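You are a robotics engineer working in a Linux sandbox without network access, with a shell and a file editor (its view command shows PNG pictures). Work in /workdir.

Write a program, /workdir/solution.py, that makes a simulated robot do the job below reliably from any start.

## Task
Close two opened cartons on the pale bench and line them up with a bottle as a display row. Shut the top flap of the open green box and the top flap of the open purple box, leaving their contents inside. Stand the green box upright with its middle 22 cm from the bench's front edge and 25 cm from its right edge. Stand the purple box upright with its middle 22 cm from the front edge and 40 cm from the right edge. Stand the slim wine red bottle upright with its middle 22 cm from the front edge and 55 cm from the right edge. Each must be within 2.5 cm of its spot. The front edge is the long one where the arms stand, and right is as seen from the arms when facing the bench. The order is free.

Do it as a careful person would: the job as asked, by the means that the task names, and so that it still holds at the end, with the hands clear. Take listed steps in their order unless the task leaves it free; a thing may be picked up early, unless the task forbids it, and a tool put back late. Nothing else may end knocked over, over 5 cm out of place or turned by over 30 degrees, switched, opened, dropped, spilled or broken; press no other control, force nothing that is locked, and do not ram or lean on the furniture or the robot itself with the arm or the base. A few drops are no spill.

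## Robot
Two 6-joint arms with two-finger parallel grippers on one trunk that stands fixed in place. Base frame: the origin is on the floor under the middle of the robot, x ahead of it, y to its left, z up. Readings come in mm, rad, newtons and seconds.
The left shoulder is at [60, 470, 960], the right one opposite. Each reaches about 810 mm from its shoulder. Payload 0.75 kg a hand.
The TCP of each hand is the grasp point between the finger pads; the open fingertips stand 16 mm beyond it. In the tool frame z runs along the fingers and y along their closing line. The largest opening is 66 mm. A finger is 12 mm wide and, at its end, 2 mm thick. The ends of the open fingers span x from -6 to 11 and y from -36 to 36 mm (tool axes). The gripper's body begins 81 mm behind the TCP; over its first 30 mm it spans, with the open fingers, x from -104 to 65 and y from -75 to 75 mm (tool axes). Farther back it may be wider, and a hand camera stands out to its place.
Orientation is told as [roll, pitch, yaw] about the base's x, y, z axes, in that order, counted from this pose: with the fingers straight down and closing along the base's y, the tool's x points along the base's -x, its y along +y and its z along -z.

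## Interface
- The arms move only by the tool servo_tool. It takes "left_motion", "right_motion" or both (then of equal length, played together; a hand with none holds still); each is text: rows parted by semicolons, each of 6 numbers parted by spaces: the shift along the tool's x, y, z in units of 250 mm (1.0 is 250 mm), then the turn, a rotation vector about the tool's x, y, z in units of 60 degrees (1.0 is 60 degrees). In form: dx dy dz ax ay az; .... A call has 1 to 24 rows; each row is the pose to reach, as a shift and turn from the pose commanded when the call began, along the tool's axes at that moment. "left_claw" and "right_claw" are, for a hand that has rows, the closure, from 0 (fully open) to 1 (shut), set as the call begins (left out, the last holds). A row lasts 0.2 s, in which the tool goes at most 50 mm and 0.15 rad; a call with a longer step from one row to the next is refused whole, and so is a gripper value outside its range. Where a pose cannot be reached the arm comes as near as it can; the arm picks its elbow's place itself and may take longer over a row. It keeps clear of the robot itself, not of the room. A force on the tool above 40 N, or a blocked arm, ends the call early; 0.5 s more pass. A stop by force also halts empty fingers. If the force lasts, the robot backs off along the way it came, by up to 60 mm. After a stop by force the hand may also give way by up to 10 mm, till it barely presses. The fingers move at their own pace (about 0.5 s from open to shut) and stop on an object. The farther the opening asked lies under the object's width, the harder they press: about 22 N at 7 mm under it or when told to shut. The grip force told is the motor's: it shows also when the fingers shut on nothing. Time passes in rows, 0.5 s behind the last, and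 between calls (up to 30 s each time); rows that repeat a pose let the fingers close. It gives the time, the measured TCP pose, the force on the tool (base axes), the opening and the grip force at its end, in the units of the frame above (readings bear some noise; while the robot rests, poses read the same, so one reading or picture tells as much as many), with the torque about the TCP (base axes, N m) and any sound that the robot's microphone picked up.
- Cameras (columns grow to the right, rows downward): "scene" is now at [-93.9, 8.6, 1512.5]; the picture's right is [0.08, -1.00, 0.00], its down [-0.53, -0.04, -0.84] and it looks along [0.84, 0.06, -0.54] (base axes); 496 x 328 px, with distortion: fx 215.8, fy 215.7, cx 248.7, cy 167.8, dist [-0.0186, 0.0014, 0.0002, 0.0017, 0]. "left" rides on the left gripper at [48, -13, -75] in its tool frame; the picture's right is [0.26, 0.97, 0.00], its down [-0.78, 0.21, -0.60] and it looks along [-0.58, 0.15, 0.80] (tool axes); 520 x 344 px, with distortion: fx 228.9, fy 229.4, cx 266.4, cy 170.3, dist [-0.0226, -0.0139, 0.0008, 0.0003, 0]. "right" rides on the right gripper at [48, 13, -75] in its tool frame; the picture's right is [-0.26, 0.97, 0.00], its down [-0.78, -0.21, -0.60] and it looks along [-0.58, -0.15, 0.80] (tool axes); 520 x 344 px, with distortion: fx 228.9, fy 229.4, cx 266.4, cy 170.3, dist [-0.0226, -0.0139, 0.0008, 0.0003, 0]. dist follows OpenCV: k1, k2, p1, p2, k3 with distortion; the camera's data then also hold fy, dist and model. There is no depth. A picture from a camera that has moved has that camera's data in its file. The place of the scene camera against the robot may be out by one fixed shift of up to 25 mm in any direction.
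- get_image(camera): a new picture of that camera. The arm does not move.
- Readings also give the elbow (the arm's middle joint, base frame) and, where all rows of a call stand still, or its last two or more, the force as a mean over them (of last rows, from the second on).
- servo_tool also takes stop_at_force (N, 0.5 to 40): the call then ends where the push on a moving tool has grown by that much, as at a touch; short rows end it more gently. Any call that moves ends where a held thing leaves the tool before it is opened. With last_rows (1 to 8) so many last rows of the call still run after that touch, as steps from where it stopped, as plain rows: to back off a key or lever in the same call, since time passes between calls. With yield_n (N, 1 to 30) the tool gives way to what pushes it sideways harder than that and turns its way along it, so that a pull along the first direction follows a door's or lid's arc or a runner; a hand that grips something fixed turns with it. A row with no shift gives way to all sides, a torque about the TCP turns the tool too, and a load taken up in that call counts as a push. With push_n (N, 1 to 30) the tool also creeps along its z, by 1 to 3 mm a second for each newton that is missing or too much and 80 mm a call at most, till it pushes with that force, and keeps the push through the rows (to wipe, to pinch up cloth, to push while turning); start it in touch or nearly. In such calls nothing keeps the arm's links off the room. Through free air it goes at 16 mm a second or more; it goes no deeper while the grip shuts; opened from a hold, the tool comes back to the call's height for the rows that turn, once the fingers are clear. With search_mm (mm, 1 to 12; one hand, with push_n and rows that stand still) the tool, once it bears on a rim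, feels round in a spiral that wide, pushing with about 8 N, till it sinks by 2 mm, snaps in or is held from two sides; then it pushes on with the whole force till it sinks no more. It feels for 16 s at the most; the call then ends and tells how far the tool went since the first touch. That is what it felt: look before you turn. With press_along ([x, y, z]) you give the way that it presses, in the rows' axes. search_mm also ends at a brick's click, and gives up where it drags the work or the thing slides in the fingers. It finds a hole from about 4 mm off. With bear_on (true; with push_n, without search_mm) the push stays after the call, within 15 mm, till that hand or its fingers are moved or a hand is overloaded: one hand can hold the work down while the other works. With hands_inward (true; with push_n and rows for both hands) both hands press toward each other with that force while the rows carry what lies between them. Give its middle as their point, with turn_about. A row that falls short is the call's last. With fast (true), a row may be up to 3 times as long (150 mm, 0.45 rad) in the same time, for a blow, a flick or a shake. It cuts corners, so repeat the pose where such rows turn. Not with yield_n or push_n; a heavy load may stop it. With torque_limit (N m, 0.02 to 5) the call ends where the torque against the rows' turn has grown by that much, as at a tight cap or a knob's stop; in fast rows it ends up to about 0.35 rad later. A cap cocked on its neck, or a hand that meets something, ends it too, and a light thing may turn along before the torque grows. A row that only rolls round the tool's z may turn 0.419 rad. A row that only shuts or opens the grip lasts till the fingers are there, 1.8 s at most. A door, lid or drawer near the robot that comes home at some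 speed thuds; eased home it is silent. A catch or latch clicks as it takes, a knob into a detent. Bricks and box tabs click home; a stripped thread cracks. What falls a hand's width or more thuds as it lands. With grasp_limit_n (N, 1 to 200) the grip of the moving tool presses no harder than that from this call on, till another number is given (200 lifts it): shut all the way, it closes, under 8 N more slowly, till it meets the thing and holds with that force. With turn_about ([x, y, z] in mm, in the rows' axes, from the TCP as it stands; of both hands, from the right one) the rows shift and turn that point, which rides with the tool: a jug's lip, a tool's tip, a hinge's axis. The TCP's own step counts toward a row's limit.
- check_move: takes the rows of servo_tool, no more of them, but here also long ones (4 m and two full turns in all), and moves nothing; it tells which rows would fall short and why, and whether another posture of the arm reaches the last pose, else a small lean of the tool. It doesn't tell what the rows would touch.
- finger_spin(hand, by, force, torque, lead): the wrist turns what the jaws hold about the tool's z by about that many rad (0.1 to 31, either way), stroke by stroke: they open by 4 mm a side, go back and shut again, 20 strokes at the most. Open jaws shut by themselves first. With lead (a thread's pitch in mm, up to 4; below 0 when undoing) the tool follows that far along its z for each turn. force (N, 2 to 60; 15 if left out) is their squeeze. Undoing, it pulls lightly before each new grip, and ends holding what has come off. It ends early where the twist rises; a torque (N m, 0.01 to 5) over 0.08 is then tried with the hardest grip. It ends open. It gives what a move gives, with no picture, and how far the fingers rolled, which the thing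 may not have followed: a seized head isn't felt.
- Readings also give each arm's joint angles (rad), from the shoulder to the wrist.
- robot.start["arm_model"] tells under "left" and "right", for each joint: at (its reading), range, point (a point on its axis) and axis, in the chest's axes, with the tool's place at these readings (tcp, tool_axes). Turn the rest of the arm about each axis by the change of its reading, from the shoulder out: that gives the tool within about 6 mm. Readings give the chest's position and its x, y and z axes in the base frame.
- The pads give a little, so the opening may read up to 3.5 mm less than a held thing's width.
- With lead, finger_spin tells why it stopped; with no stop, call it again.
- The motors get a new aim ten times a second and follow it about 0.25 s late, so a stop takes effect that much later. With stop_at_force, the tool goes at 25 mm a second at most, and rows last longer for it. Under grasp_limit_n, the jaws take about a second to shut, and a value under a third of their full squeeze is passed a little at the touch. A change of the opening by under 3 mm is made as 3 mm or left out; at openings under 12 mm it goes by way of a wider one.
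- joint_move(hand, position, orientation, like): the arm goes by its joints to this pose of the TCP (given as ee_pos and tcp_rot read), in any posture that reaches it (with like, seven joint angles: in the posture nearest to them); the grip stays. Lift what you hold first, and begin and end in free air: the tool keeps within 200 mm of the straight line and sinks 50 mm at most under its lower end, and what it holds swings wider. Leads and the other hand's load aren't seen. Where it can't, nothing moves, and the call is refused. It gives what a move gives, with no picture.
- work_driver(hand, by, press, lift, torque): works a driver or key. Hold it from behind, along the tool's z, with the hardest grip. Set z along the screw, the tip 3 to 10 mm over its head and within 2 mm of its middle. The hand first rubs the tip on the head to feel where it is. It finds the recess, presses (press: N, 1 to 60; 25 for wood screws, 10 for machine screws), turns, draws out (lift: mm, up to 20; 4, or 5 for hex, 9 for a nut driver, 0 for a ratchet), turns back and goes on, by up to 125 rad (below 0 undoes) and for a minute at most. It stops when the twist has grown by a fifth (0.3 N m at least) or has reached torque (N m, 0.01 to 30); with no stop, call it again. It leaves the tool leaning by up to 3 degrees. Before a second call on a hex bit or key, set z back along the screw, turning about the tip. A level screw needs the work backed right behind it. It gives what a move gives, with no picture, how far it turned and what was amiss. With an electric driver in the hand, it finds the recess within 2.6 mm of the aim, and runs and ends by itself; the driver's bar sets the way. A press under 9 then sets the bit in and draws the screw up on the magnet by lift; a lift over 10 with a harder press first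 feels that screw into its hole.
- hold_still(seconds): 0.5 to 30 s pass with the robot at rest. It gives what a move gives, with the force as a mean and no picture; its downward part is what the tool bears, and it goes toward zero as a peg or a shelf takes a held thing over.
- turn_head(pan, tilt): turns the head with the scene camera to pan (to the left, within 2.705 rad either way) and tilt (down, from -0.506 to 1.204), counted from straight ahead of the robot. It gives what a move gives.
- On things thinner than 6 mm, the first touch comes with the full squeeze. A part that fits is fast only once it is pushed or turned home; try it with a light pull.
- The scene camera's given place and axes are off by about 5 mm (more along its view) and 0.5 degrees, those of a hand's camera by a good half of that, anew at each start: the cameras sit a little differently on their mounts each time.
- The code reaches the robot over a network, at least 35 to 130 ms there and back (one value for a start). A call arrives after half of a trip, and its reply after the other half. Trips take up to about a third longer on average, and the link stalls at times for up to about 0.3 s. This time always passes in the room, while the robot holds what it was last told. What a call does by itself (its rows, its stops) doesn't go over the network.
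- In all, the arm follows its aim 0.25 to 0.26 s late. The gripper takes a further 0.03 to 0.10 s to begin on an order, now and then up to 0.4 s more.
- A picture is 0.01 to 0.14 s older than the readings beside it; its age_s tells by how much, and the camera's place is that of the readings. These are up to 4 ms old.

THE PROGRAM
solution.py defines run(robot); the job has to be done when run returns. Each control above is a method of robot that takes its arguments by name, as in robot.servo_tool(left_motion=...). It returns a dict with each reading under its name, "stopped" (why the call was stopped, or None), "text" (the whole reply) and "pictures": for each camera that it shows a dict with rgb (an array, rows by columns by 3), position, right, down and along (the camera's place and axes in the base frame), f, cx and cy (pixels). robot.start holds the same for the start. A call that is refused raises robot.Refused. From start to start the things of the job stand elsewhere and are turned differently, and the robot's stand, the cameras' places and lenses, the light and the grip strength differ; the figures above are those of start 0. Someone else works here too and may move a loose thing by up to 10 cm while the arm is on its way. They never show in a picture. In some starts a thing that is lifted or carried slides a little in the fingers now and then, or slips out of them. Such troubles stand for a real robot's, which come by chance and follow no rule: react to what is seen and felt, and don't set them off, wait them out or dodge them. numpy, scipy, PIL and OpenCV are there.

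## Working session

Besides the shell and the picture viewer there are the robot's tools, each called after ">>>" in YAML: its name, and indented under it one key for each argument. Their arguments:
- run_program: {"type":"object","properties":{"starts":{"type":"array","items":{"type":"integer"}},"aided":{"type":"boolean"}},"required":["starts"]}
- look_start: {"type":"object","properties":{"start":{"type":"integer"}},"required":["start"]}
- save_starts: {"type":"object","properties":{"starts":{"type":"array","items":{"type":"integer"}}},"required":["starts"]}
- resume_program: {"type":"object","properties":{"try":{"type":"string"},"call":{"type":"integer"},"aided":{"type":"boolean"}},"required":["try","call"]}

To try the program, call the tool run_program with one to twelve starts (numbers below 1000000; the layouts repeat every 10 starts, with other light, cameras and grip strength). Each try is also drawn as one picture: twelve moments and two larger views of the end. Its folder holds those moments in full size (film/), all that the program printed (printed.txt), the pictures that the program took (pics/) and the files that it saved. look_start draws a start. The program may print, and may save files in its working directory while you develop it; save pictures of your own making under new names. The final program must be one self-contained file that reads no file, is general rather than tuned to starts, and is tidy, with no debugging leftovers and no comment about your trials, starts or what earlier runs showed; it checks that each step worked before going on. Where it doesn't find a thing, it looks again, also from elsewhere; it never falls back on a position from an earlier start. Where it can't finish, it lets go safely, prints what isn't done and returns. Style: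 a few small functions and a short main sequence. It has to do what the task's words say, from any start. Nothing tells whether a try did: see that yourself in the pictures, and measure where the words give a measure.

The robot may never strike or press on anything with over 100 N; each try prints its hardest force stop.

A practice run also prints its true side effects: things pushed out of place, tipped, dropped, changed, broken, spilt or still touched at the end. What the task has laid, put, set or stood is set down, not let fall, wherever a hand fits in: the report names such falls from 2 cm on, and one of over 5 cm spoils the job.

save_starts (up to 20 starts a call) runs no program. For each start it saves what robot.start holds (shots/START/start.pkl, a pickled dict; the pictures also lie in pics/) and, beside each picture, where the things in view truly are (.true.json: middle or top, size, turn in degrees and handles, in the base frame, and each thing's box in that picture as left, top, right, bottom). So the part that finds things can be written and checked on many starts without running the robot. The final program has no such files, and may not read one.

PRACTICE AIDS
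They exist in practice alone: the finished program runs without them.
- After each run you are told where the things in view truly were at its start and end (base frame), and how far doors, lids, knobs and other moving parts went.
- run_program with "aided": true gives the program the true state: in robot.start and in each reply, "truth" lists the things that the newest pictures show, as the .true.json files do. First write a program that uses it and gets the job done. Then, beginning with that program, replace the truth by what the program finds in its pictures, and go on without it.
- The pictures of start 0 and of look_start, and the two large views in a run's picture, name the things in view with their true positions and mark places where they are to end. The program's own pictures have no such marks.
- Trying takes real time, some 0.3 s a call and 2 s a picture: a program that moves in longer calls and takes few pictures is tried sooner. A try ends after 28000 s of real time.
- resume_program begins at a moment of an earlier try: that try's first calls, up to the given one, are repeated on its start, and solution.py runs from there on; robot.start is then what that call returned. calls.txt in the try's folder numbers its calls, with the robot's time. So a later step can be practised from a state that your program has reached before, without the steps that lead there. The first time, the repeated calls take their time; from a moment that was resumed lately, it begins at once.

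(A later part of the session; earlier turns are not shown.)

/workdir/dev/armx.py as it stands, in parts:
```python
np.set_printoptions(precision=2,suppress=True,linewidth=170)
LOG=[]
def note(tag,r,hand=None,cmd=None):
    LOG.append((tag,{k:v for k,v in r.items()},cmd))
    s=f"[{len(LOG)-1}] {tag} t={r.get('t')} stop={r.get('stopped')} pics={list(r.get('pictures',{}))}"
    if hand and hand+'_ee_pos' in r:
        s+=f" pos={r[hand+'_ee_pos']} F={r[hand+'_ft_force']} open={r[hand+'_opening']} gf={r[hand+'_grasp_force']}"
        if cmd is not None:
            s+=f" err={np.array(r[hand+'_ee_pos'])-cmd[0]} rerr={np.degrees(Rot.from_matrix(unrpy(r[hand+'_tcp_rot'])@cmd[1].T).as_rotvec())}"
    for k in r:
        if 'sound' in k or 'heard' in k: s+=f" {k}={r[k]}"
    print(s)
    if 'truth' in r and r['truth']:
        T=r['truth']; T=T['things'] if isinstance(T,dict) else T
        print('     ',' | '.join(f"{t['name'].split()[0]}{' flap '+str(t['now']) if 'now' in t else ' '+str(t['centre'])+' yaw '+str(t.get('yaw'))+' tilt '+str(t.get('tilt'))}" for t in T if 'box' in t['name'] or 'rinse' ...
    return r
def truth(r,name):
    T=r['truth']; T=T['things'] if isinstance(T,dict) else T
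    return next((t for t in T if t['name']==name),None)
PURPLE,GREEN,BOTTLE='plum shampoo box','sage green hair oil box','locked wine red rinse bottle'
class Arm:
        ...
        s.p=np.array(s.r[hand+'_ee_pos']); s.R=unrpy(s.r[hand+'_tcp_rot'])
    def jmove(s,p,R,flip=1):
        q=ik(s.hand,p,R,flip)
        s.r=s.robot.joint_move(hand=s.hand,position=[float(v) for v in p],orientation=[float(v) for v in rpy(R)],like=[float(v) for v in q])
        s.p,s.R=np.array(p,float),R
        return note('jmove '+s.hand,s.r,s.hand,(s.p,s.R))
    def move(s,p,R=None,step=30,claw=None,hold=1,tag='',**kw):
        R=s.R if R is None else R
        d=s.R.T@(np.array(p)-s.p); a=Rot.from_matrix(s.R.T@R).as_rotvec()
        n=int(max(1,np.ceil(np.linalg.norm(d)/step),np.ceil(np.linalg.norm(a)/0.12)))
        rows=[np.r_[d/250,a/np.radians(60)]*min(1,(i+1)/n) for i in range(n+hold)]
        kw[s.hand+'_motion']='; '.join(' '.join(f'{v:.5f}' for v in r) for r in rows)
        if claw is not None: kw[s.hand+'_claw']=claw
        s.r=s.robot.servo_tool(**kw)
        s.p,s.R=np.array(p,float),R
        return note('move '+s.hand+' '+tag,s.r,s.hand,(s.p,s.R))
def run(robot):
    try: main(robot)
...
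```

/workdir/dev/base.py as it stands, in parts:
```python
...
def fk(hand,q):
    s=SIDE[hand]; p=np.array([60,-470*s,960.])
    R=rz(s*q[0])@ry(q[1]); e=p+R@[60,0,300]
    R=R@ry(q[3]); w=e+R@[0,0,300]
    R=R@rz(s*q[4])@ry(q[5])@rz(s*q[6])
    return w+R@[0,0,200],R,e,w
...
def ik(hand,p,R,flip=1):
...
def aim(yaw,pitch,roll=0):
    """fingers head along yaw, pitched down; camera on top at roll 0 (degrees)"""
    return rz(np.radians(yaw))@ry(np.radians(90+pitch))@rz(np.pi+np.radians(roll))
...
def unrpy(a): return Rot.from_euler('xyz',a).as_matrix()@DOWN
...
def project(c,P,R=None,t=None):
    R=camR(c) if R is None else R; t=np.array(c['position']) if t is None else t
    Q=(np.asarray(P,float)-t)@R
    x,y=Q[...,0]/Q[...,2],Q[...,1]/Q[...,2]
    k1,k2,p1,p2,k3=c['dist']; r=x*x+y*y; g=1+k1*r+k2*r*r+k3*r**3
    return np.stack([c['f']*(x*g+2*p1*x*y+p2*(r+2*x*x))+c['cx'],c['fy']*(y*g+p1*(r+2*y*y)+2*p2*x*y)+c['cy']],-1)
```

```bash
cd /workdir; ls runs/003_start3 runs/003_start3/*/; head -c 9000 runs/003_start3/printed.txt; cat runs/003_start3/calls.txt | cut -c1-150 | head -12
```

```text
runs/003_start3:
calls.txt
film
film.png
log.pkl
pics
printed.txt
solution.py

runs/003_start3/film/:
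00_0s.png
01_1s.png
02_1s.png
03_7s.png
04_8s.png
05_13s.png
06_13s.png
07_19s.png
08_24s.png
09_26s.png
10_26s.png
11_26s.png

runs/003_start3/pics/:
000_left.json
000_left.png
000_right.json
000_right.png
000_scene.json
000_scene.png
002_scene.json
002_scene.png
009_right.json
009_right.png
010_scene.json
010_scene.png
013_left.json
013_left.png
014_scene.json
014_scene.png
027_scene.json
027_scene.png
[0] start t=0.0 stop=None pics=['scene', 'right', 'left']
      locked [533.0, 186.0, 987.0] yaw 96.0 tilt 0 | sage flap 120.0 | plum flap 120.0 | plum [403.0, -130.0, 966.0] yaw 0.0 tilt 0 | sage [423.0, 20.0, 936.0] yaw 0.0 tilt 0
[1] head t=1.2 stop=None pics=[]
      locked [533.0, 186.0, 987.0] yaw 96.0 tilt 0 | sage flap 120.0 | plum flap 120.0 | plum [403.0, -130.0, 966.0] yaw 0.0 tilt 0 | sage [423.0, 20.0, 936.0] yaw 0.0 tilt 0
t: 1.2
left_ee_pos: [300.4, 470.2, 1157.8]
left_tcp_rot: [-0.002, 0.009, -0.002]
left_ft_force: [-0.1, 0.0, -1.1]
left_wrist_torque: [0.09, -0.31, 0.03]
left_opening: 66.1
left_grasp_force: 0.1
left_joint angles: [-0.002, -0.335, 0.0, 1.585, 0.002, 1.901, -0.003]
left_elbow: [17.0, 469.8, 1262.9]
right_ee_pos: [300.4, -470.2, 1158.4]
right_tcp_rot: [-0.002, 0.005, -0.004]
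right_ft_force: [-0.1, -1.6, -1.7]
right_wrist_torque: [0.06, -0.27, 0.04]
right_opening: 66.1
right_grasp_force: 0.1
right_joint angles: [0.0, -0.337, 0.0, 1.583, -0.002, 1.901, 0.002]
right_elbow: [16.8, -469.9, 1263.1]
chest position: [-0.1, 0.0, 960.1]
chest axes: [[1.0, 0.0, 0.0], [0.0, 1.0, 0.0], [0.0, 0.0, 1.0]]
head pan, tilt: [0.002, 0.721]
[2] img t=None stop=None pics=['scene']
      locked [533.0, 186.0, 987.0] yaw 96.0 tilt 0 | sage flap 120.0 | plum flap 120.0 | plum [403.0, -130.0, 966.0] yaw 0.0 tilt 0 | sage [423.0, 20.0, 936.0] yaw 0.0 tilt 0
taken ['stopped', 'text', 'taken', 'truth', 'pictures']
[3] jmove right t=3.7 stop=None pics=[] pos=[290.6, -131.7, 1129.2] F=[-0.5, 0.2, 5.4] open=66.1 gf=0.0 err=[ 0.36 -1.7  -1.84] rerr=[ 0.28  0.5  -0.83]
      locked [533.0, 186.0, 987.0] yaw 96.0 tilt 0 | sage flap 120.0 | plum flap 120.0 | plum [403.0, -130.0, 966.0] yaw 0.0 tilt 0 | sage [423.0, 20.0, 936.0] yaw 0.0 tilt 0
t: 3.7
left_ee_pos: [300.3, 470.3, 1157.9]
left_tcp_rot: [-0.002, 0.009, -0.002]
left_ft_force: [-1.2, -0.1, -1.9]
left_wrist_torque: [0.07, -0.26, 0.01]
left_opening: 66.1
left_grasp_force: 0.2
left_joint angles: [-0.002, -0.335, 0.0, 1.585, 0.002, 1.902, -0.003]
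left_elbow: [17.0, 469.8, 1262.9]
right_ee_pos: [290.6, -131.7, 1129.2]
right_tcp_rot: [-0.014, 1.213, 3.114]
right_ft_force: [-0.5, 0.2, 5.4]
right_wrist_torque: [-0.06, 0.12, -0.37]
right_opening: 66.1
right_grasp_force: 0.0
right_joint angles: [1.443, -0.031, 0.0, 1.813, -1.241, 1.393, -1.407]
right_elbow: [66.1, -420.0, 1262.0]
chest position: [-0.1, 0.0, 960.1]
chest axes: [[1.0, 0.0, 0.0], [0.0, 1.0, 0.0], [0.0, 0.0, 1.0]]
head pan, tilt: [0.002, 0.719]
[4] move right  t=5.3 stop=None pics=[] pos=[289.6, -132.7, 1029.8] F=[0.0, 1.1, 5.0] open=66.1 gf=0.0 err=[-0.64 -2.7  -1.24] rerr=[-0.1   0.39 -0.47]
      locked [533.0, 186.0, 987.0] yaw 96.0 tilt 0 | sage flap 120.0 | plum flap 120.0 | plum [403.0, -130.0, 966.0] yaw 0.0 tilt 0 | sage [423.0, 20.0, 936.0] yaw 0.0 tilt 0
t: 5.3
left_ee_pos: [300.3, 470.3, 1157.9]
left_tcp_rot: [-0.002, 0.009, -0.002]
left_ft_force: [-0.9, -1.0, -0.9]
left_wrist_torque: [0.08, -0.27, 0.01]
left_opening: 66.1
left_grasp_force: 0.1
left_joint angles: [-0.002, -0.335, 0.0, 1.585, 0.002, 1.902, -0.003]
left_elbow: [17.0, 469.8, 1262.9]
right_ee_pos: [289.6, -132.7, 1029.8]
right_tcp_rot: [0.005, 1.215, 3.138]
right_ft_force: [0.0, 1.1, 5.0]
right_wrist_torque: [-0.11, -0.01, -0.36]
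right_opening: 66.1
right_grasp_force: 0.0
right_joint angles: [1.447, 0.084, 0.0, 2.028, -1.316, 1.295, -1.087]
right_elbow: [70.0, -386.0, 1253.9]
right joints allow a turn about the tool's z of: [4.014, -1.92]
chest position: [-0.1, 0.0, 960.1]
chest axes: [[1.0, 0.0, 0.0], [0.0, 1.0, 0.0], [0.0, 0.0, 1.0]]
head pan, tilt: [0.002, 0.719] ['stopped', 'text', 't', 'left_ee_pos', 'left_tcp_rot', 'left_ft_force', 'left_wrist_torque', 'left_opening', 'left_grasp_force', 'left_joint angles', 'left_elbow', 'right_ee_pos', 'right_tcp_rot', 'right_ft_force', 'right_wrist_torque', 'right_opening', 'right_grasp_force', 'right_joint angles', 'right_elbow', "right joints allow a turn about the tool's z of", 'chest position', 'chest axes', 'head pan, tilt', 'truth', 'pictures']
[5] move right  t=6.2 stop=None pics=[] pos=[315.9, -132.3, 1018.8] F=[-1.8, -1.0, 4.5] open=66.1 gf=0.1 err=[-2.53 -2.3  -1.98] rerr=[-0.24  0.38 -0.15]
      locked [533.0, 186.0, 987.0] yaw 96.0 tilt 0 | sage flap 120.0 | plum flap 120.0 | plum [403.0, -130.0, 966.0] yaw 0.0 tilt 0 | sage [423.0, 20.0, 936.0] yaw 0.0 tilt 0
[6] move right  t=7.2 stop=None pics=[] pos=[335.0, -134.1, 1010.0] F=[-4.7, -8.9, 1.4] open=66.1 gf=0.0 err=[-2.22 -4.1  -3.94] rerr=[-0.62  0.49 -0.26]
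      locked [533.0, 186.0, 987.0] yaw 96.0 tilt 0 | sage flap 120.0 | plum flap 120.0 | plum [403.0, -130.0, 966.0] yaw 0.0 tilt 0 | sage [423.0, 20.0, 936.0] yaw 0.0 tilt 0
[7] move right  t=8.2 stop=None pics=[] pos=[335.1, -134.0, 1010.1] F=[-4.2, -9.8, 2.1] open=66.1 gf=0.0 err=[-2.12 -4.   -3.84] rerr=[-0.6   0.49 -0.2 ]
      locked [533.0, 186.0, 987.0] yaw 96.0 tilt 0 | sage flap 120.0 | plum flap 120.0 | plum [403.0, -130.0, 966.0] yaw 0.0 tilt 0 | sage [423.0, 20.0, 936.0] yaw 0.0 tilt 0
[8] img t=None stop=None pics=['right']
      locked [533.0, 186.0, 987.0] yaw 96.0 tilt 0 | sage flap 120.0 | plum flap 120.0 | plum [403.0, -130.0, 966.0] yaw 0.0 tilt 0 | sage [423.0, 20.0, 936.0] yaw 0.0 tilt 0
[9] img t=None stop=None pics=['scene']
      locked [533.0, 186.0, 987.0] yaw 96.0 tilt 0 | sage flap 120.0 | plum flap 120.0 | plum [403.0, -130.0, 966.0] yaw 0.0 tilt 0 | sage [423.0, 20.0, 936.0] yaw 0.0 tilt 0
[10] jmove left t=11.0 stop=None pics=[] pos=[404.1, -18.6, 1189.0] F=[-11.9, 15.7, -8.4] open=66.1 gf=0.0 err=[  1.1   1.4 -11. ] rerr=[ 1.62  0.43 -0.09]
      locked [533.0, 186.0, 987.0] yaw 96.0 tilt 0 | sage flap 120.0 | plum flap 120.0 | plum [403.0, -130.0, 966.0] yaw 0.0 tilt 0 | sage [423.0, 20.0, 936.0] yaw 0.0 tilt 0
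[11] move left  t=12.6 stop=None pics=[] pos=[406.4, -22.1, 1086.3] F=[8.1, -8.5, 5.9] open=0.0 gf=25.5 err=[  3.4  -2.1 -13.7] rerr=[1.3  0.82 0.04]
      locked [533.0, 186.0, 987.0] yaw 96.0 tilt 0 | sage flap 120.0 | plum flap 120.0 | plum [403.0, -130.0, 966.0] yaw 0.0 tilt 0 | sage [423.0, 20.0, 936.0] yaw 0.0 tilt 0
[12] img t=None stop=None pics=['left']
      locked [533.0, 186.0, 987.0] yaw 96.0 tilt 0 | sage flap 120.0 | plum flap 120.0 | plum [403.0, -130.0, 966.0] yaw 0.0 tilt 0 | sage [423.0, 20.0, 936.0] yaw 0.0 tilt 0
[13] img t=None stop=None pics=['scene']
      locked [533.0, 186.0, 987.0] yaw 96.0 tilt 0 | sage flap 120.0 | plum flap 120.0 | plum [403.0, -130.0, 966.0] yaw 0.0 tilt 0 | sage [423.0, 20.0, 936.0] yaw 0.0 tilt 0
[14] move left  t=14.9 stop=None pics=[] pos=[404.8, -48.6, 1099.8] F=[-13.3, 16.5, -6.4] open=0.0 gf=25.9 err=[  1.8   1.4 -10.2] rerr=[0.99 0.49 0.1 ]
      locked [533.0, 186.0, 987.0] yaw 96.0 tilt 0 | sage flap 120.0 | plum flap 120.0 | plum [403.0, -130.0, 966.0] yaw 0.0 tilt 0 | sage [423.0, 20.0, 936.0] yaw 0.0 tilt 0
[15] move left  t=16.3 stop=None pics=[] pos=[404.5, -63.2, 1098.7] F=[-12.4, 17.3, -7.1] open=0.0 gf=25.8 err=[  1.5   1.8 -11.3] rerr=[ 1.1   0.53 -0.02]
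      locked [533.0, 186.0, 987.0] yaw 96.0 tilt 0 | sage flap 120.0 | plum flap 120.0 | plum [403.0, -130.0, 966.0] yaw 0.0 tilt 0 | sage [423.0, 20.0, 936.0] yaw 0.0 tilt 0
[16] move left  t=17.4 stop=None pics=[] pos=[405.0, -74.1, 1099.5] F=[-13.5, 18.1, -7.6] open=0.0 gf=26.0 err=[  2.    0.9 -10.5] rerr=[1.1  0.53 0.1 ]
      locked [533.0, 186.0, 987.0] yaw 96.0 tilt 0 | sage flap 120.0 | plum flap 116.1 | plum [403.0, -130.0, 966.0] yaw 0.0 tilt 0 | sage [423.0, 20.0, 936.0] yaw 0.0 tilt 0
[17] move left  t=18.6 stop=None pics=[] pos=[404.4, -84.1, 1098.8] F=[-13.6, 18.2, -8.2] open=0.0 gf=26.0 err=[  1.4   0.9 -11.2] rerr=[1.1  0.53 0.1 ]
      locked [533.0, 186.0, 987.0] yaw 96.0 tilt 0 | sage flap 120.0 | plum flap 100.1 | plum [403.0, -130.0, 966.0] yaw 0.0 tilt 0 | sage [423.0, 20.0, 936.0] yaw 0.0 tilt 0
[18] move left  t=19.8 stop=None pics=[] pos=[404.1, -92.6, 1098.7] F=[-13.9, 20.1, -7.7] open=0.0 gf=25.6 err=[  1.1   2.4 -11.3] rerr=[1.1  0.53 0.1 ]
      locked [533.0, 186.0, 987.0] yaw 96.0 tilt 0 | sage flap 120.0 | plum flap 84.7 | plum [403.0, -130.0, 966.0] yaw 0.0 tilt 0 | sage [423.0, 20.0, 936.0] yaw 0.0 tilt 0
[19] move left  t=20.9 stop=None pics=[] pos=[404.1, -102.7, 1098.3] F=[-14.5, 21.2, -7.6] open=0.0 gf=26.2 err=[  1.1   2.3 -11.7] rerr=[1.1  0.53 0.1 ]
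      locked [533.0, 186.0, 987.0] yaw 96.0 tilt 0 | sage flap 120.0 | plum flap 67.1 | plum [403.0, -130.0, 966.0] yaw 0.0 tilt 0 | sage [423.0, 20.0, 936.0] yaw 0.0 tilt 0
[20] move left  t=22.1 stop=None pics=[] pos=[404.1, -113.5, 1099.4] F=[-15.0, 22.0, -9.2] open=0.0 gf=25.9 err=[  1.1   1.5 -10.6] rerr=[1.12 0.47 0.08]
      locked [533.0, 186.0, 987.0] yaw 96.0 tilt 0 | sage flap 120.0 | plum flap 49.1 | plum [403.0, -130.0, 966.0] yaw 0.0 tilt 0 | sage [423.0, 20.0, 936.0] yaw 0.0 tilt 0
[21] move left  t=23.3 stop=None pics=[] pos=[404.9, -123.3, 1098.2] F=[-14.9, 23.7, -8.9] open=0.0 gf=25.7 err=[  1.9   1.7 -11.8] rerr=[1.17 0.49 01 1.2 s turn_head
2 1.3 s get_image
3 3.7 s joint_move
4 5.3 s servo_tool
5 6.2 s servo_tool
6 7.2 s servo_tool
7 8.2 s servo_tool
8 8.2 s get_image
9 8.3 s get_image
10 11.0 s joint_move
11 12.6 s servo_tool
12 12.7 s get_image
```

View /workdir/runs/003_start3/film.png

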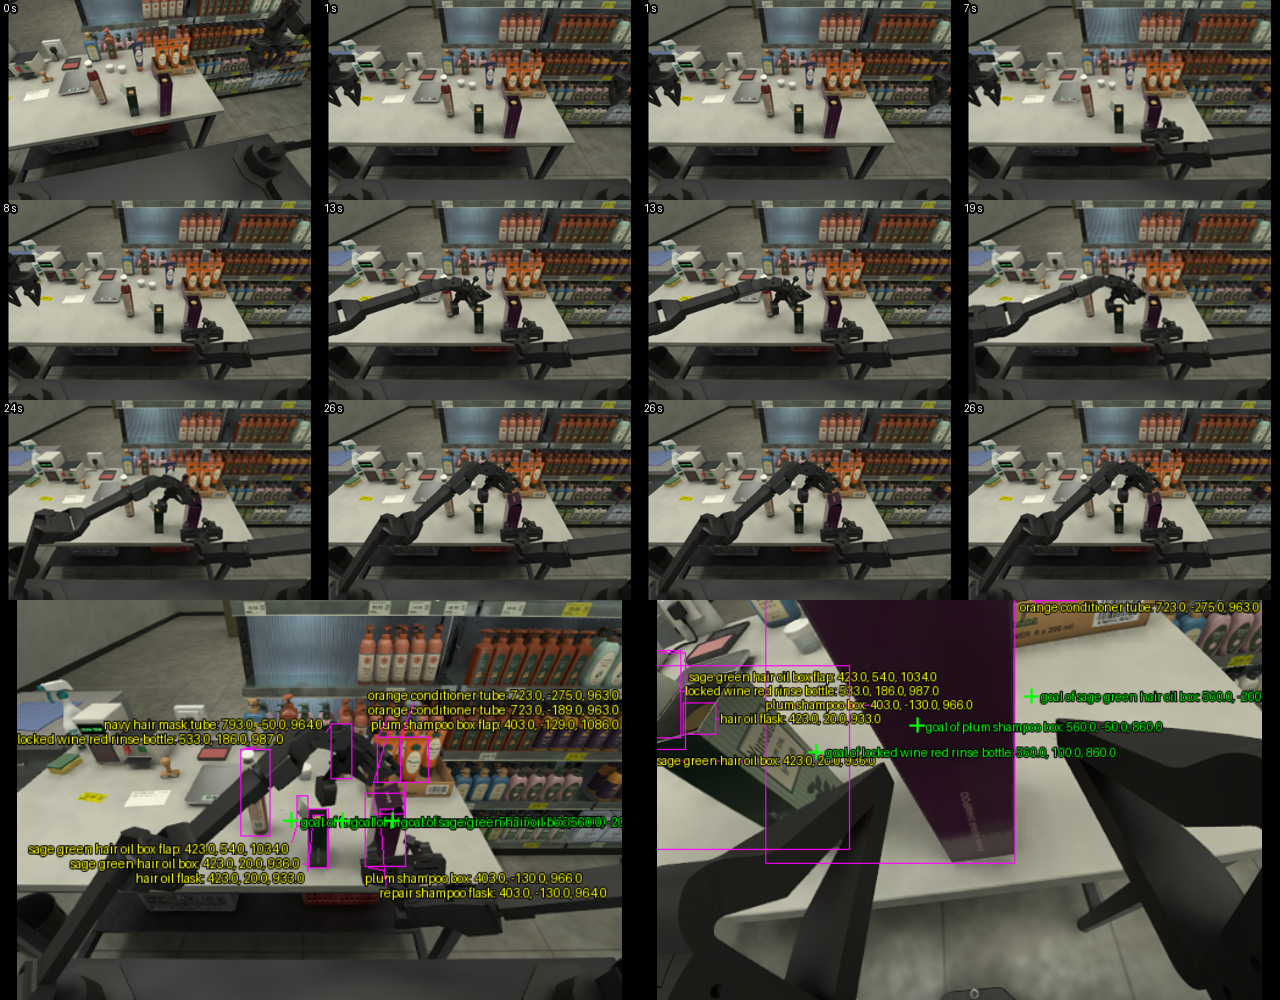

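```bash
cd /workdir; cat > dev/mont.py <<'EOF'
import sys
from PIL import Image
# usage: mont.py scale cols file[:l,t,r,b] ...
w=int(sys.argv[1]); cols=int(sys.argv[2]); ims=[]
for a in sys.argv[3:]:
    f,_,b=a.partition(':'); im=Image.open(f).convert('RGB')
    if b: im=im.crop(tuple(map(int,b.split(','))))
    ims.append(im.resize((w,int(w*im.height/im.width)),Image.LANCZOS))
h=max(i.height for i in ims)
W=Image.new('RGB',(w*cols,h*((len(ims)+cols-1)//cols)))
for k,im in enumerate(ims): W.paste(im,((k%cols)*w,(k//cols)*h))
W=W.point(lambda v:255*(v/255)**0.75)
W.save('/tmp/z.png')
EOF
R=runs/003_start3/pics; python3 dev/mont.py 800 2 $R/009_right.png $R/013_left.png $R/010_scene.png:220,140,496,320 $R/027_scene.png:60,70,336,250
```

```text
(no output)
```

View /tmp/z.png

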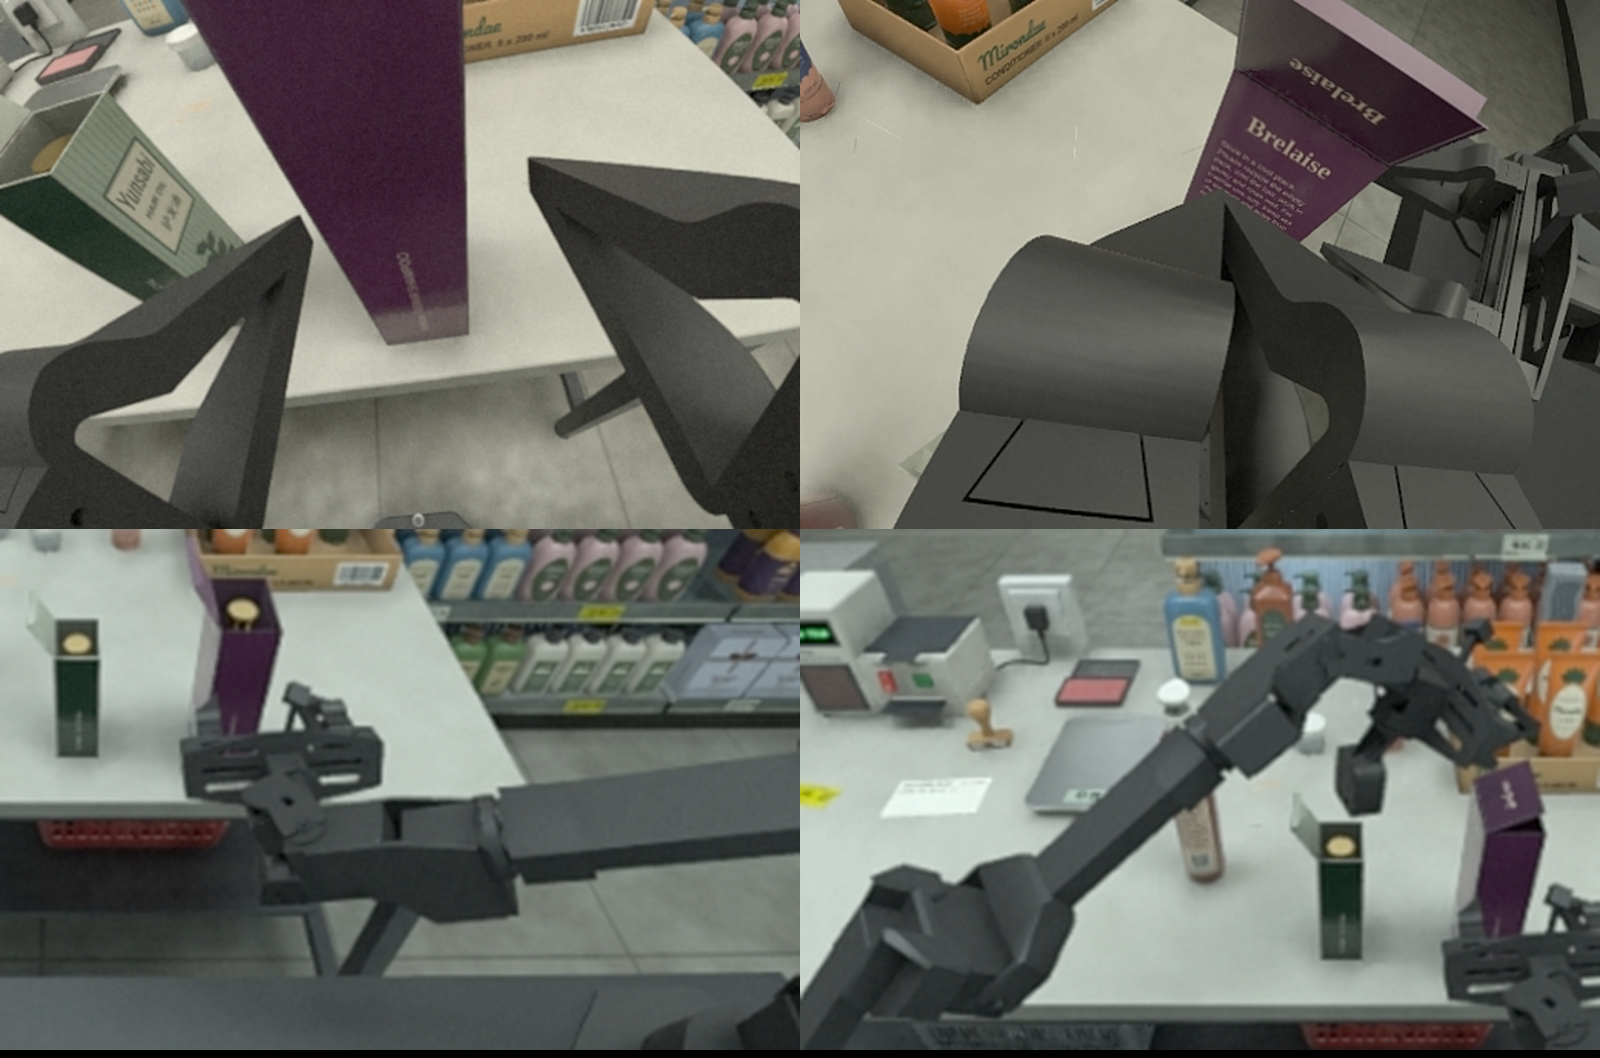

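```bash
cd /workdir/dev; python3 - <<'EOF'
s=open('armx.py').read()
s=s.replace("""    for k in r:
        if 'sound' in k or 'heard' in k: s+=f" {k}={r[k]}"
    print(s)
""","""    for l in r['text'].split('\\n'):
        if not l.startswith(('t:','left_','right_','chest','head','taken','left joints','right joints')): s+=' <<'+l+'>>'
""")
s=s.replace("""        print('     ',' | '.join(f"{t['name'].split()[0]}{' flap '+str(t['now']) if 'now' in t else ' '+str(t['centre'])+' yaw '+str(t.get('yaw'))+' tilt '+str(t.get('tilt'))}" for t in T if 'box' in t['name'] or 'rinse' in t['name']))
""","""        for t in T:
            if 'box' in t['name'] or 'rinse' in t['name']:
                d=f"{t['name'].split()[0]}{' flap '+str(t['now']) if 'now' in t else ' '+str([int(v) for v in t['centre']])+' y'+str(t.get('yaw'))+' t'+str(t.get('tilt'))}"
                if SEEN.get(t['name'])!=d: s+=' | '+d
                SEEN[t['name']]=d
    print(s)
""").replace("LOG=[]","LOG=[];SEEN={}").replace(" pics={list(r.get('pictures',{}))}","").replace(" stop={r.get('stopped')}"," {r.get('stopped') or ''}").replace(" rerr={np.degrees(Rot.from_matrix(unrpy(r[hand+'_tcp_rot'])@cmd[1].T).as_rotvec())}","").replace("precision=2","precision=1")
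open('armx.py','w').write(s)
EOF
cat > e2.py <<'EOF'
def main(robot):
    note('start',robot.start)
    r=note('head',robot.turn_head(pan=0.0,tilt=0.72))
    Rr,L=Arm(robot,'right'),Arm(robot,'left')
    R=aim(-70,40)
    for k,(name,top,hw) in enumerate([(PURPLE,1073,27),(GREEN,1012,22.5)]):
        P=np.array(truth(robot.start,name)['centre'])
        tip=lambda y,z: np.array([P[0],P[1]+y,top+z+11])-16*R[:,2]
        if k==0: L.jmove(tip(hw+50,120),R)
        L.move(tip(hw+50,120),claw=1)
        L.move(tip(hw+50,22))
        note('img',robot.get_image(camera='left'))
        note('img',robot.get_image(camera='scene'))
        for y in [hw+10,hw,hw-10,0,-hw+12]:
            r=L.move(tip(y,22),step=5)
        for z in [15,10,5,0,-5,-10,-15,-20,-25,-30]:
            r=L.move(tip(-hw+12,z),step=5)
            if z==-10: note('img',robot.get_image(camera='scene'))
        L.move(tip(-hw+12,40),step=10)
        note('img',robot.get_image(camera='left'))
        L.move(tip(-hw+12,120))
    L.move([300,400,1250])
    note('img',robot.get_image(camera='scene'))
EOF
cat base.py armx.py e2.py > ../solution.py
```

```text
(no output)
```

>>> run_program:
  starts: [3]
  aided: true

```text
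start 3: the program crashed; ended at 1 s after 2 calls; force stops 0; side effects: none; picture: runs/004_start3/film.png
truly, at the start (base frame, mm): locked wine red rinse bottle middle [533.0, 186.0, 987.0], turned 96.0 degrees; bench front strip top [470.0, 300.0, 860.0], turned -90.0 degrees; sage green hair oil box flap middle [423.0, 54.0, 1034.0], turned to 120.0 degrees (shut 0.0, open 160.0); plum shampoo box flap middle [403.0, -89.0, 1099.0], turned to 120.0 degrees (shut 0.0, open 160.0); plum shampoo box middle [403.0, -130.0, 966.0], turned 0.0 degrees; sage green hair oil box middle [423.0, 20.0, 936.0], turned 0.0 degrees; repair shampoo flask middle [403.0, -130.0, 964.0], turned 0.0 degrees
truly, at the end (base frame, mm): locked wine red rinse bottle middle [533.0, 186.0, 987.0], turned 96.0 degrees; bench front strip top [470.0, 300.0, 860.0], turned -90.0 degrees; sage green hair oil box flap middle [423.0, 54.0, 1034.0], turned to 120.0 degrees (shut 0.0, open 160.0); plum shampoo box flap middle [403.0, -89.0, 1099.0], turned to 120.0 degrees (shut 0.0, open 160.0); plum shampoo box middle [403.0, -130.0, 966.0], turned 0.0 degrees; sage green hair oil box middle [423.0, 20.0, 936.0], turned 0.0 degrees; repair shampoo flask middle [403.0, -130.0, 964.0], turned 0.0 degrees
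truly, parts that move: sage green hair oil box flap turns from 0 (shut) to 160 (open) degrees: 120 at the start, 120 to 120 on the way, 120 at the end; plum shampoo box flap turns from 0 (shut) to 160 (open) degrees: 120 at the start, 120 to 120 on the way, 120 at the end
[0] start t=0.0  | locked [533, 186, 987] y96.0 t0 | sage flap 120.0 | plum flap 120.0 | plum [403, -130, 966] y0.0 t0 | sage [423, 20, 936] y0.0 t0
[1] head t=1.2 
Traceback (most recent call last):
  File "solution.py", line 81, in run
    try: main(robot)
         ~~~~^^^^^^^
  File "solution.py", line 91, in main
    if k==0: L.jmove(tip(hw+50,120),R)
             ~~~~~~~^^^^^^^^^^^^^^^^^^
  File "solution.py", line 67, in jmove
    s.r=s.robot.joint_move(hand=s.hand,position=[float(v) for v in p],orientation=[float(v) for v in rpy(R)],like=[float(v) for v in q])
        ~~~~~~~~~~~~~~~~~~^^^^^^^^^^^^^^^^^^^^^^^^^^^^^^^^^^^^^^^^^^^^^^^^^^^^^^^^^^^^^^^^^^^^^^^^^^^^^^^^^^^^^^^^^^^^^^^^^^^^^^^^^^^^^^
Refused: it found no way there; nothing moved
```

```bash
cd /workdir/dev; python3 - <<'EOF'
s=open('armx.py').read()
a=s.index("    def jmove"); b=s.index("    def move")
s=s[:a]+'''    def jmove(s,p,R,flip=1):
        q1=ik(s.hand,p,R,flip); q0=ik(s.hand,s.p,s.R,np.sign(s.r[s.hand+'_joint angles'][5]))
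        print('q',np.round(q1,2).tolist())
        poses=[fk(s.hand,q0+(q1-q0)*t)[:2] for t in np.linspace(0,1,200)]
        keep=[poses[0]]
        for k,(pp,RR) in enumerate(poses):
            if np.linalg.norm(pp-keep[-1][0])>35 or Rot.from_matrix(keep[-1][1].T@RR).magnitude()>0.11 or k==199: keep.append((pp,RR))
        keep=keep[1:]
        while keep:
            part,keep=keep[:24],keep[24:]
            rows=[np.r_[s.R.T@(pp-s.p)/250,Rot.from_matrix(s.R.T@RR).as_rotvec()/np.radians(60)] for pp,RR in part]
            s.r=s.robot.servo_tool(**{s.hand+'_motion':'; '.join(' '.join(f'{v:.5f}' for v in r) for r in rows)})
            s.p,s.R=part[-1]
            note('jmove '+s.hand,s.r,s.hand,(s.p,s.R))
        return s.r
'''+s[b:]
open('armx.py','w').write(s)
EOF
cat base.py armx.py e2.py > ../solution.py
```

```text
(no output)
```

>>> run_program:
  starts: [3]
  aided: true

```text
start 3: the program ran to its end; ended at 59 s after 50 calls; force stops 0; side effects: sage box tipped; sage box flask tipped; picture: runs/005_start3/film.png
truly, at the start (base frame, mm): locked wine red rinse bottle middle [533.0, 186.0, 987.0], turned 96.0 degrees; bench front strip top [470.0, 300.0, 860.0], turned -90.0 degrees; sage green hair oil box flap middle [423.0, 54.0, 1034.0], turned to 120.0 degrees (shut 0.0, open 160.0); plum shampoo box flap middle [403.0, -89.0, 1099.0], turned to 120.0 degrees (shut 0.0, open 160.0); plum shampoo box middle [403.0, -130.0, 966.0], turned 0.0 degrees; sage green hair oil box middle [423.0, 20.0, 936.0], turned 0.0 degrees; repair shampoo flask middle [403.0, -130.0, 964.0], turned 0.0 degrees
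truly, at the end (base frame, mm): locked wine red rinse bottle middle [533.0, 186.0, 987.0], turned 96.0 degrees; bench front strip top [470.0, 300.0, 860.0], turned -90.0 degrees; sage green hair oil box flap middle [423.0, -67.0, 1029.0], turned to 138.9 degrees (shut 0.0, open 160.0); plum shampoo box flap middle [403.0, -132.0, 1073.0], turned to -0.0 degrees (shut 0.0, open 160.0); plum shampoo box middle [403.0, -130.0, 966.0], turned 0.0 degrees; sage green hair oil box middle [423.0, -36.0, 932.0], turned 0.0 degrees
truly, parts that move: sage green hair oil box flap turns from 0 (shut) to 160 (open) degrees: 120 at the start, 120 to 139 on the way, 138.9 at the end; plum shampoo box flap turns from 0 (shut) to 160 (open) degrees: 120 at the start, -0 to 120 on the way, -0 at the end; hair mask flip lid turns from 0 (shut) to 150 (open) degrees: -0 at the start, -0 to -0 on the way, -0 at the end
 pos=[418.5, 115.2, 966.6] F=[4.0, -1.0, 6.7] open=0.0 gf=25.9 err=[ -0.3  11.2 -88.7]
[28] img t=None 
[29] img t=None 
[30] move left  t=36.5  pos=[414.5, 78.3, 960.2] F=[-11.0, 10.6, 0.0] open=0.0 gf=26.2 err=[ -4.3  14.3 -95.1]
[31] move left  t=37.9  pos=[415.4, 68.5, 959.6] F=[-10.4, 11.0, -0.3] open=0.0 gf=25.7 err=[ -3.4  14.5 -95.7]
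[32] move left  t=39.3  pos=[415.8, 59.1, 959.3] F=[-10.6, 11.4, -0.1] open=0.0 gf=25.9 err=[ -3.   15.1 -96. ]
[33] move left  t=40.6  pos=[416.5, 46.7, 960.8] F=[-10.8, 11.6, 0.6] open=0.0 gf=26.1 err=[ -2.3  15.2 -94.5] | sage [423, 13, 938] y0.0 t5
[34] move left  t=42.0  pos=[415.7, 36.6, 960.1] F=[-9.5, 11.1, 1.4] open=0.0 gf=25.7 err=[ -3.1  15.6 -95.2] | sage flap 139.0 | sage [423, 5, 939] y0.0 t11
[35] move left  t=43.2  pos=[417.4, 34.8, 957.0] F=[-1.4, 2.6, 5.2] open=0.0 gf=26.4 err=[ -1.4  13.8 -91.3] | sage [423, 3, 939] y0.0 t13
[36] move left  t=44.2  pos=[418.0, 33.9, 953.8] F=[3.8, -2.0, 6.2] open=0.0 gf=26.3 err=[ -0.8  12.9 -89.5] | sage [423, 1, 939] y0.0 t14
[37] move left  t=45.1  pos=[418.4, 33.5, 949.3] F=[3.3, -1.7, 6.4] open=0.0 gf=25.7 err=[ -0.4  12.5 -89. ] | sage [423, 0, 939] y0.0 t15
[38] move left  t=46.1  pos=[418.8, 33.2, 944.5] F=[3.4, -2.1, 5.7] open=0.0 gf=26.0 err=[ -0.   12.2 -88.8] | sage [423, -2, 939] y0.0 t16
[39] move left  t=47.1  pos=[418.7, 33.1, 939.6] F=[3.6, -1.0, 4.8] open=0.0 gf=26.0 err=[ -0.1  12.1 -88.7] | sage [423, -3, 939] y0.0 t17
[40] move left  t=48.0  pos=[418.8, 32.6, 934.7] F=[3.2, -1.3, 5.9] open=0.0 gf=25.6 err=[ -0.   11.6 -88.6] | sage [423, -9, 939] y0.0 t21
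[41] img t=None  | sage [423, -11, 939] y0.0 t23
[42] move left  t=49.1  pos=[418.9, 32.5, 930.0] F=[3.4, -1.4, 5.3] open=0.0 gf=25.7 err=[  0.1  11.5 -88.3] | sage flap 138.9 | sage [423, -36, 932] y0.0 t41
[43] move left  t=50.0  pos=[418.4, 32.5, 923.7] F=[3.2, -1.1, 5.2] open=0.0 gf=25.5 err=[ -0.4  11.5 -89.6]
[44] move left  t=51.0  pos=[418.4, 32.4, 919.2] F=[3.2, -1.8, 5.9] open=0.0 gf=25.9 err=[ -0.4  11.4 -89.1]
[45] move left  t=52.0  pos=[418.3, 32.0, 914.5] F=[2.0, -1.9, 5.4] open=0.0 gf=25.7 err=[ -0.5  11.  -88.8]
[46] move left  t=54.1  pos=[415.6, 35.4, 957.7] F=[-2.1, 0.9, -9.2] open=0.0 gf=25.7 err=[  -3.2   14.4 -115.6]
[47] img t=None 
[48] move left  t=55.6  pos=[417.4, 32.1, 1038.7] F=[-1.4, 0.0, -9.4] open=0.0 gf=25.7 err=[  -1.4   11.1 -114.6]
[49] move left  t=59.1  pos=[296.1, 412.4, 1151.2] F=[0.1, -2.2, -9.4] open=0.0 gf=25.9 err=[ -3.9  12.4 -98.8]
[50] img t=None
```

```bash
cd /workdir; head -30 runs/005_start3/printed.txt | cut -c1-260
```

```text
[0] start t=0.0  | locked [533, 186, 987] y96.0 t0 | sage flap 120.0 | plum flap 120.0 | plum [403, -130, 966] y0.0 t0 | sage [423, 20, 936] y0.0 t0
[1] head t=1.2 
q [0.91, 0.59, 0.0, 0.39, 0.25, 1.32, 2.87]
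[2] jmove left t=5.9  pos=[399.6, -41.0, 1208.3] F=[-12.4, 18.3, -14.5] open=66.1 gf=0.0 err=[ 0.8  0.5 -6. ]
[3] move left  t=7.2  pos=[400.5, -43.1, 1204.5] F=[-8.3, 12.7, -11.7] open=0.0 gf=25.7 err=[ 1.7 -1.6 -9.8]
[4] move left  t=8.8  pos=[401.5, -44.8, 1090.4] F=[15.3, -19.8, 7.3] open=0.0 gf=25.7 err=[  2.7  -3.3 -25.9]
[5] img t=None 
[6] img t=None 
[7] move left  t=11.3  pos=[399.7, -80.5, 1109.8] F=[-15.2, 22.8, -10.8] open=0.0 gf=25.4 err=[ 0.9  1.  -6.5] | plum flap 102.6
[8] move left  t=12.7  pos=[400.0, -91.3, 1109.1] F=[-15.8, 24.3, -12.6] open=0.0 gf=25.7 err=[ 1.2  0.2 -7.2] | plum flap 86.8
[9] move left  t=14.0  pos=[400.2, -100.7, 1110.2] F=[-17.1, 26.8, -13.7] open=0.0 gf=25.9 err=[ 1.4  0.8 -6.1] | plum flap 73.3
[10] move left  t=15.6  pos=[400.3, -118.7, 1108.8] F=[-9.0, 15.7, -6.3] open=0.0 gf=26.3 err=[ 1.5 -0.2 -7.5] | plum flap 51.8
[11] move left  t=16.8  pos=[400.1, -125.6, 1108.9] F=[-6.9, 10.8, -2.6] open=0.0 gf=25.7 err=[ 1.3  7.9 -7.4] <<left hand out of reach, approached as far as the arm can: row 3 (row 3: the arm is stretched; short by 5.0 mm and 0.0 rad)>> | plum flap 43.7
[12] move left  t=17.9  pos=[402.3, -129.1, 1080.9] F=[17.9, -26.8, 8.9] open=0.0 gf=26.1 err=[  3.5   4.4 -28.4] <<heard: thud>> | plum flap -0.0
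[13] move left  t=18.9  pos=[401.4, -128.2, 1080.9] F=[13.5, -20.2, 7.5] open=0.0 gf=25.9 err=[  2.6   5.3 -23.4]
[14] move left  t=19.9  pos=[401.1, -128.0, 1080.8] F=[17.0, -26.9, 11.9] open=0.0 gf=25.8 err=[  2.3   5.5 -18.5]
[15] move left  t=20.9  pos=[400.8, -127.9, 1080.7] F=[14.1, -22.5, 11.9] open=0.0 gf=25.6 err=[  2.    5.6 -13.6]
[16] move left  t=21.8  pos=[400.5, -127.7, 1080.6] F=[16.2, -25.0, 15.3] open=0.0 gf=26.0 err=[ 1.7  5.8 -8.7]
[17] move left  t=22.8  pos=[400.1, -127.1, 1080.6] F=[17.8, -24.4, 15.7] open=0.0 gf=26.3 err=[ 1.3  6.4 -3.7]
[18] img t=None 
[19] move left  t=23.8  pos=[399.8, -127.1, 1080.4] F=[15.4, -23.6, 16.6] open=0.0 gf=26.1 err=[1.  6.4 1.1]
[20] move left  t=24.8  pos=[399.6, -126.8, 1080.3] F=[13.9, -23.2, 19.1] open=0.0 gf=26.2 err=[0.8 6.7 6. ]
[21] move left  t=25.8  pos=[399.3, -126.5, 1080.0] F=[14.1, -22.1, 19.3] open=0.0 gf=25.7 err=[ 0.5  7.  10.7]
[22] move left  t=26.7  pos=[399.5, -127.0, 1079.9] F=[13.8, -20.5, 20.9] open=0.0 gf=25.5 err=[ 0.7  6.5 15.6]
[23] move left  t=28.7  pos=[397.5, -123.9, 1113.4] F=[-3.9, 6.8, -0.2] open=0.0 gf=25.0 err=[ -1.3   9.6 -20.9] <<left hand out of reach, approached as far as the arm can: row 7 (row 7: the arm is stretched; short by 11.0 mm and 0.0 rad)>>
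[24] img t=None 
[25] move left  t=29.6  pos=[397.0, -123.1, 1117.8] F=[-1.9, 3.5, 0.7] open=0.0 gf=26.1 err=[ -1.8  10.4 -96.5] <<left hand out of reach, approached as far as the arm can: row 1 (row 1: the arm is stretched; short by 26.0 mm and 0.0 rad)>>
[26] move left  t=32.3  pos=[419.0, 112.9, 1050.1] F=[13.9, -11.7, 1.6] open=0.0 gf=26.0 err=[   0.2    8.9 -103.2] | sage flap 138.9
[27] move left  t=33.8  pos=[418.5, 115.2, 966.6] F=[4.0, -1.0, 6.7] open=0.0 gf=25.9 err=[ -0.3  11.2 -88.7]
[28] img t=None 
```

```bash
cd /workdir/dev; cat > t2.py <<'EOF'
from base import *
import json
rows=[]
for i in [0,1,3,7,8,12,15,18]:
    s=pickle.load(open(f'../shots/{i}/start.pkl','rb')); c=s['pictures']['scene']
    t={th['name']:th for th in json.load(open(f'../shots/{i}/pics/000_scene.true.json'))['things']}
    im=c['rgb'].astype(np.float32)
    g=np.array([[x,y,860] for x in range(380,600,10) for y in range(-330,500,10)])
    u=project(c,g).round().astype(int); w=np.median(im[u[:,1],u[:,0]],0)
    n=(cv2.GaussianBlur(im,(0,0),0.7))/w
    L=np.log(n+0.04)
    b=t['sage green hair oil box']['box']; cx,cy=(b[0]+b[2])//2,(b[1]+b[3])//2
    b2=t['plum shampoo box']['box']; px,py=(b2[0]+b2[2])//2+2,(b2[1]+b2[3])//2
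    print(i,w,'green',im[cy-1:cy+3,cx-2:cx+3].mean((0,1)).round(),'purple',im[py-3:py+3,px-2:px+3].mean((0,1)).round(), 'noise',im[py-3:py+3,px-2:px+3].std((0,1)).round(1))
    sl=np.s_[cy-70:cy+60,cx-90:cx+150]
    a=np.clip(n*170,0,255)[sl]
    m=np.clip(128+250*(np.minimum(L[...,0],L[...,2])-L[...,1]),0,255)[sl]
    gg=np.clip(128+400*(L[...,1]-np.maximum(L[...,0],L[...,2])),0,255)[sl]
    r=np.clip(128+150*(L[...,0]-L[...,2]),0,255)[sl]
    rows.append(np.hstack([a]+[np.dstack([k]*3) for k in (m,gg,r)]))
cv2.imwrite('/tmp/z.png',cv2.resize(np.vstack(rows).astype(np.uint8)[...,::-1],None,fx=1.7,fy=1.7))
EOF
python3 t2.py
```

```text
0 [188. 181. 162.] green [52. 58. 46.] purple [60. 31. 47.] noise [1.8 2.9 1.8]
1 [208. 188. 160.] green [22. 32. 20.] purple [56. 24. 39.] noise [1.4 1.5 2.1]
3 [168. 181. 171.] green [13. 28. 21.] purple [39. 18. 37.] noise [0.9 1.4 1.3]
7 [185. 174. 156.] green [14. 25. 15.] purple [42. 17. 32.] noise [1.4 1.7 1.5]
8 [167. 174. 160.] green [45. 56. 45.] purple [43. 19. 37.] noise [2.4 2.1 2.8]
12 [215. 203. 180.] green [26. 39. 28.] purple [59. 26. 46.] noise [1.6 1.8 1.7]
15 [171. 157. 134.] green [47. 49. 37.] purple [50. 19. 35.] noise [2.2 2.3 1.7]
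18 [185. 183. 166.] green [48. 56. 46.] purple [55. 25. 45.] noise [2.8 2.6 2.9]
```

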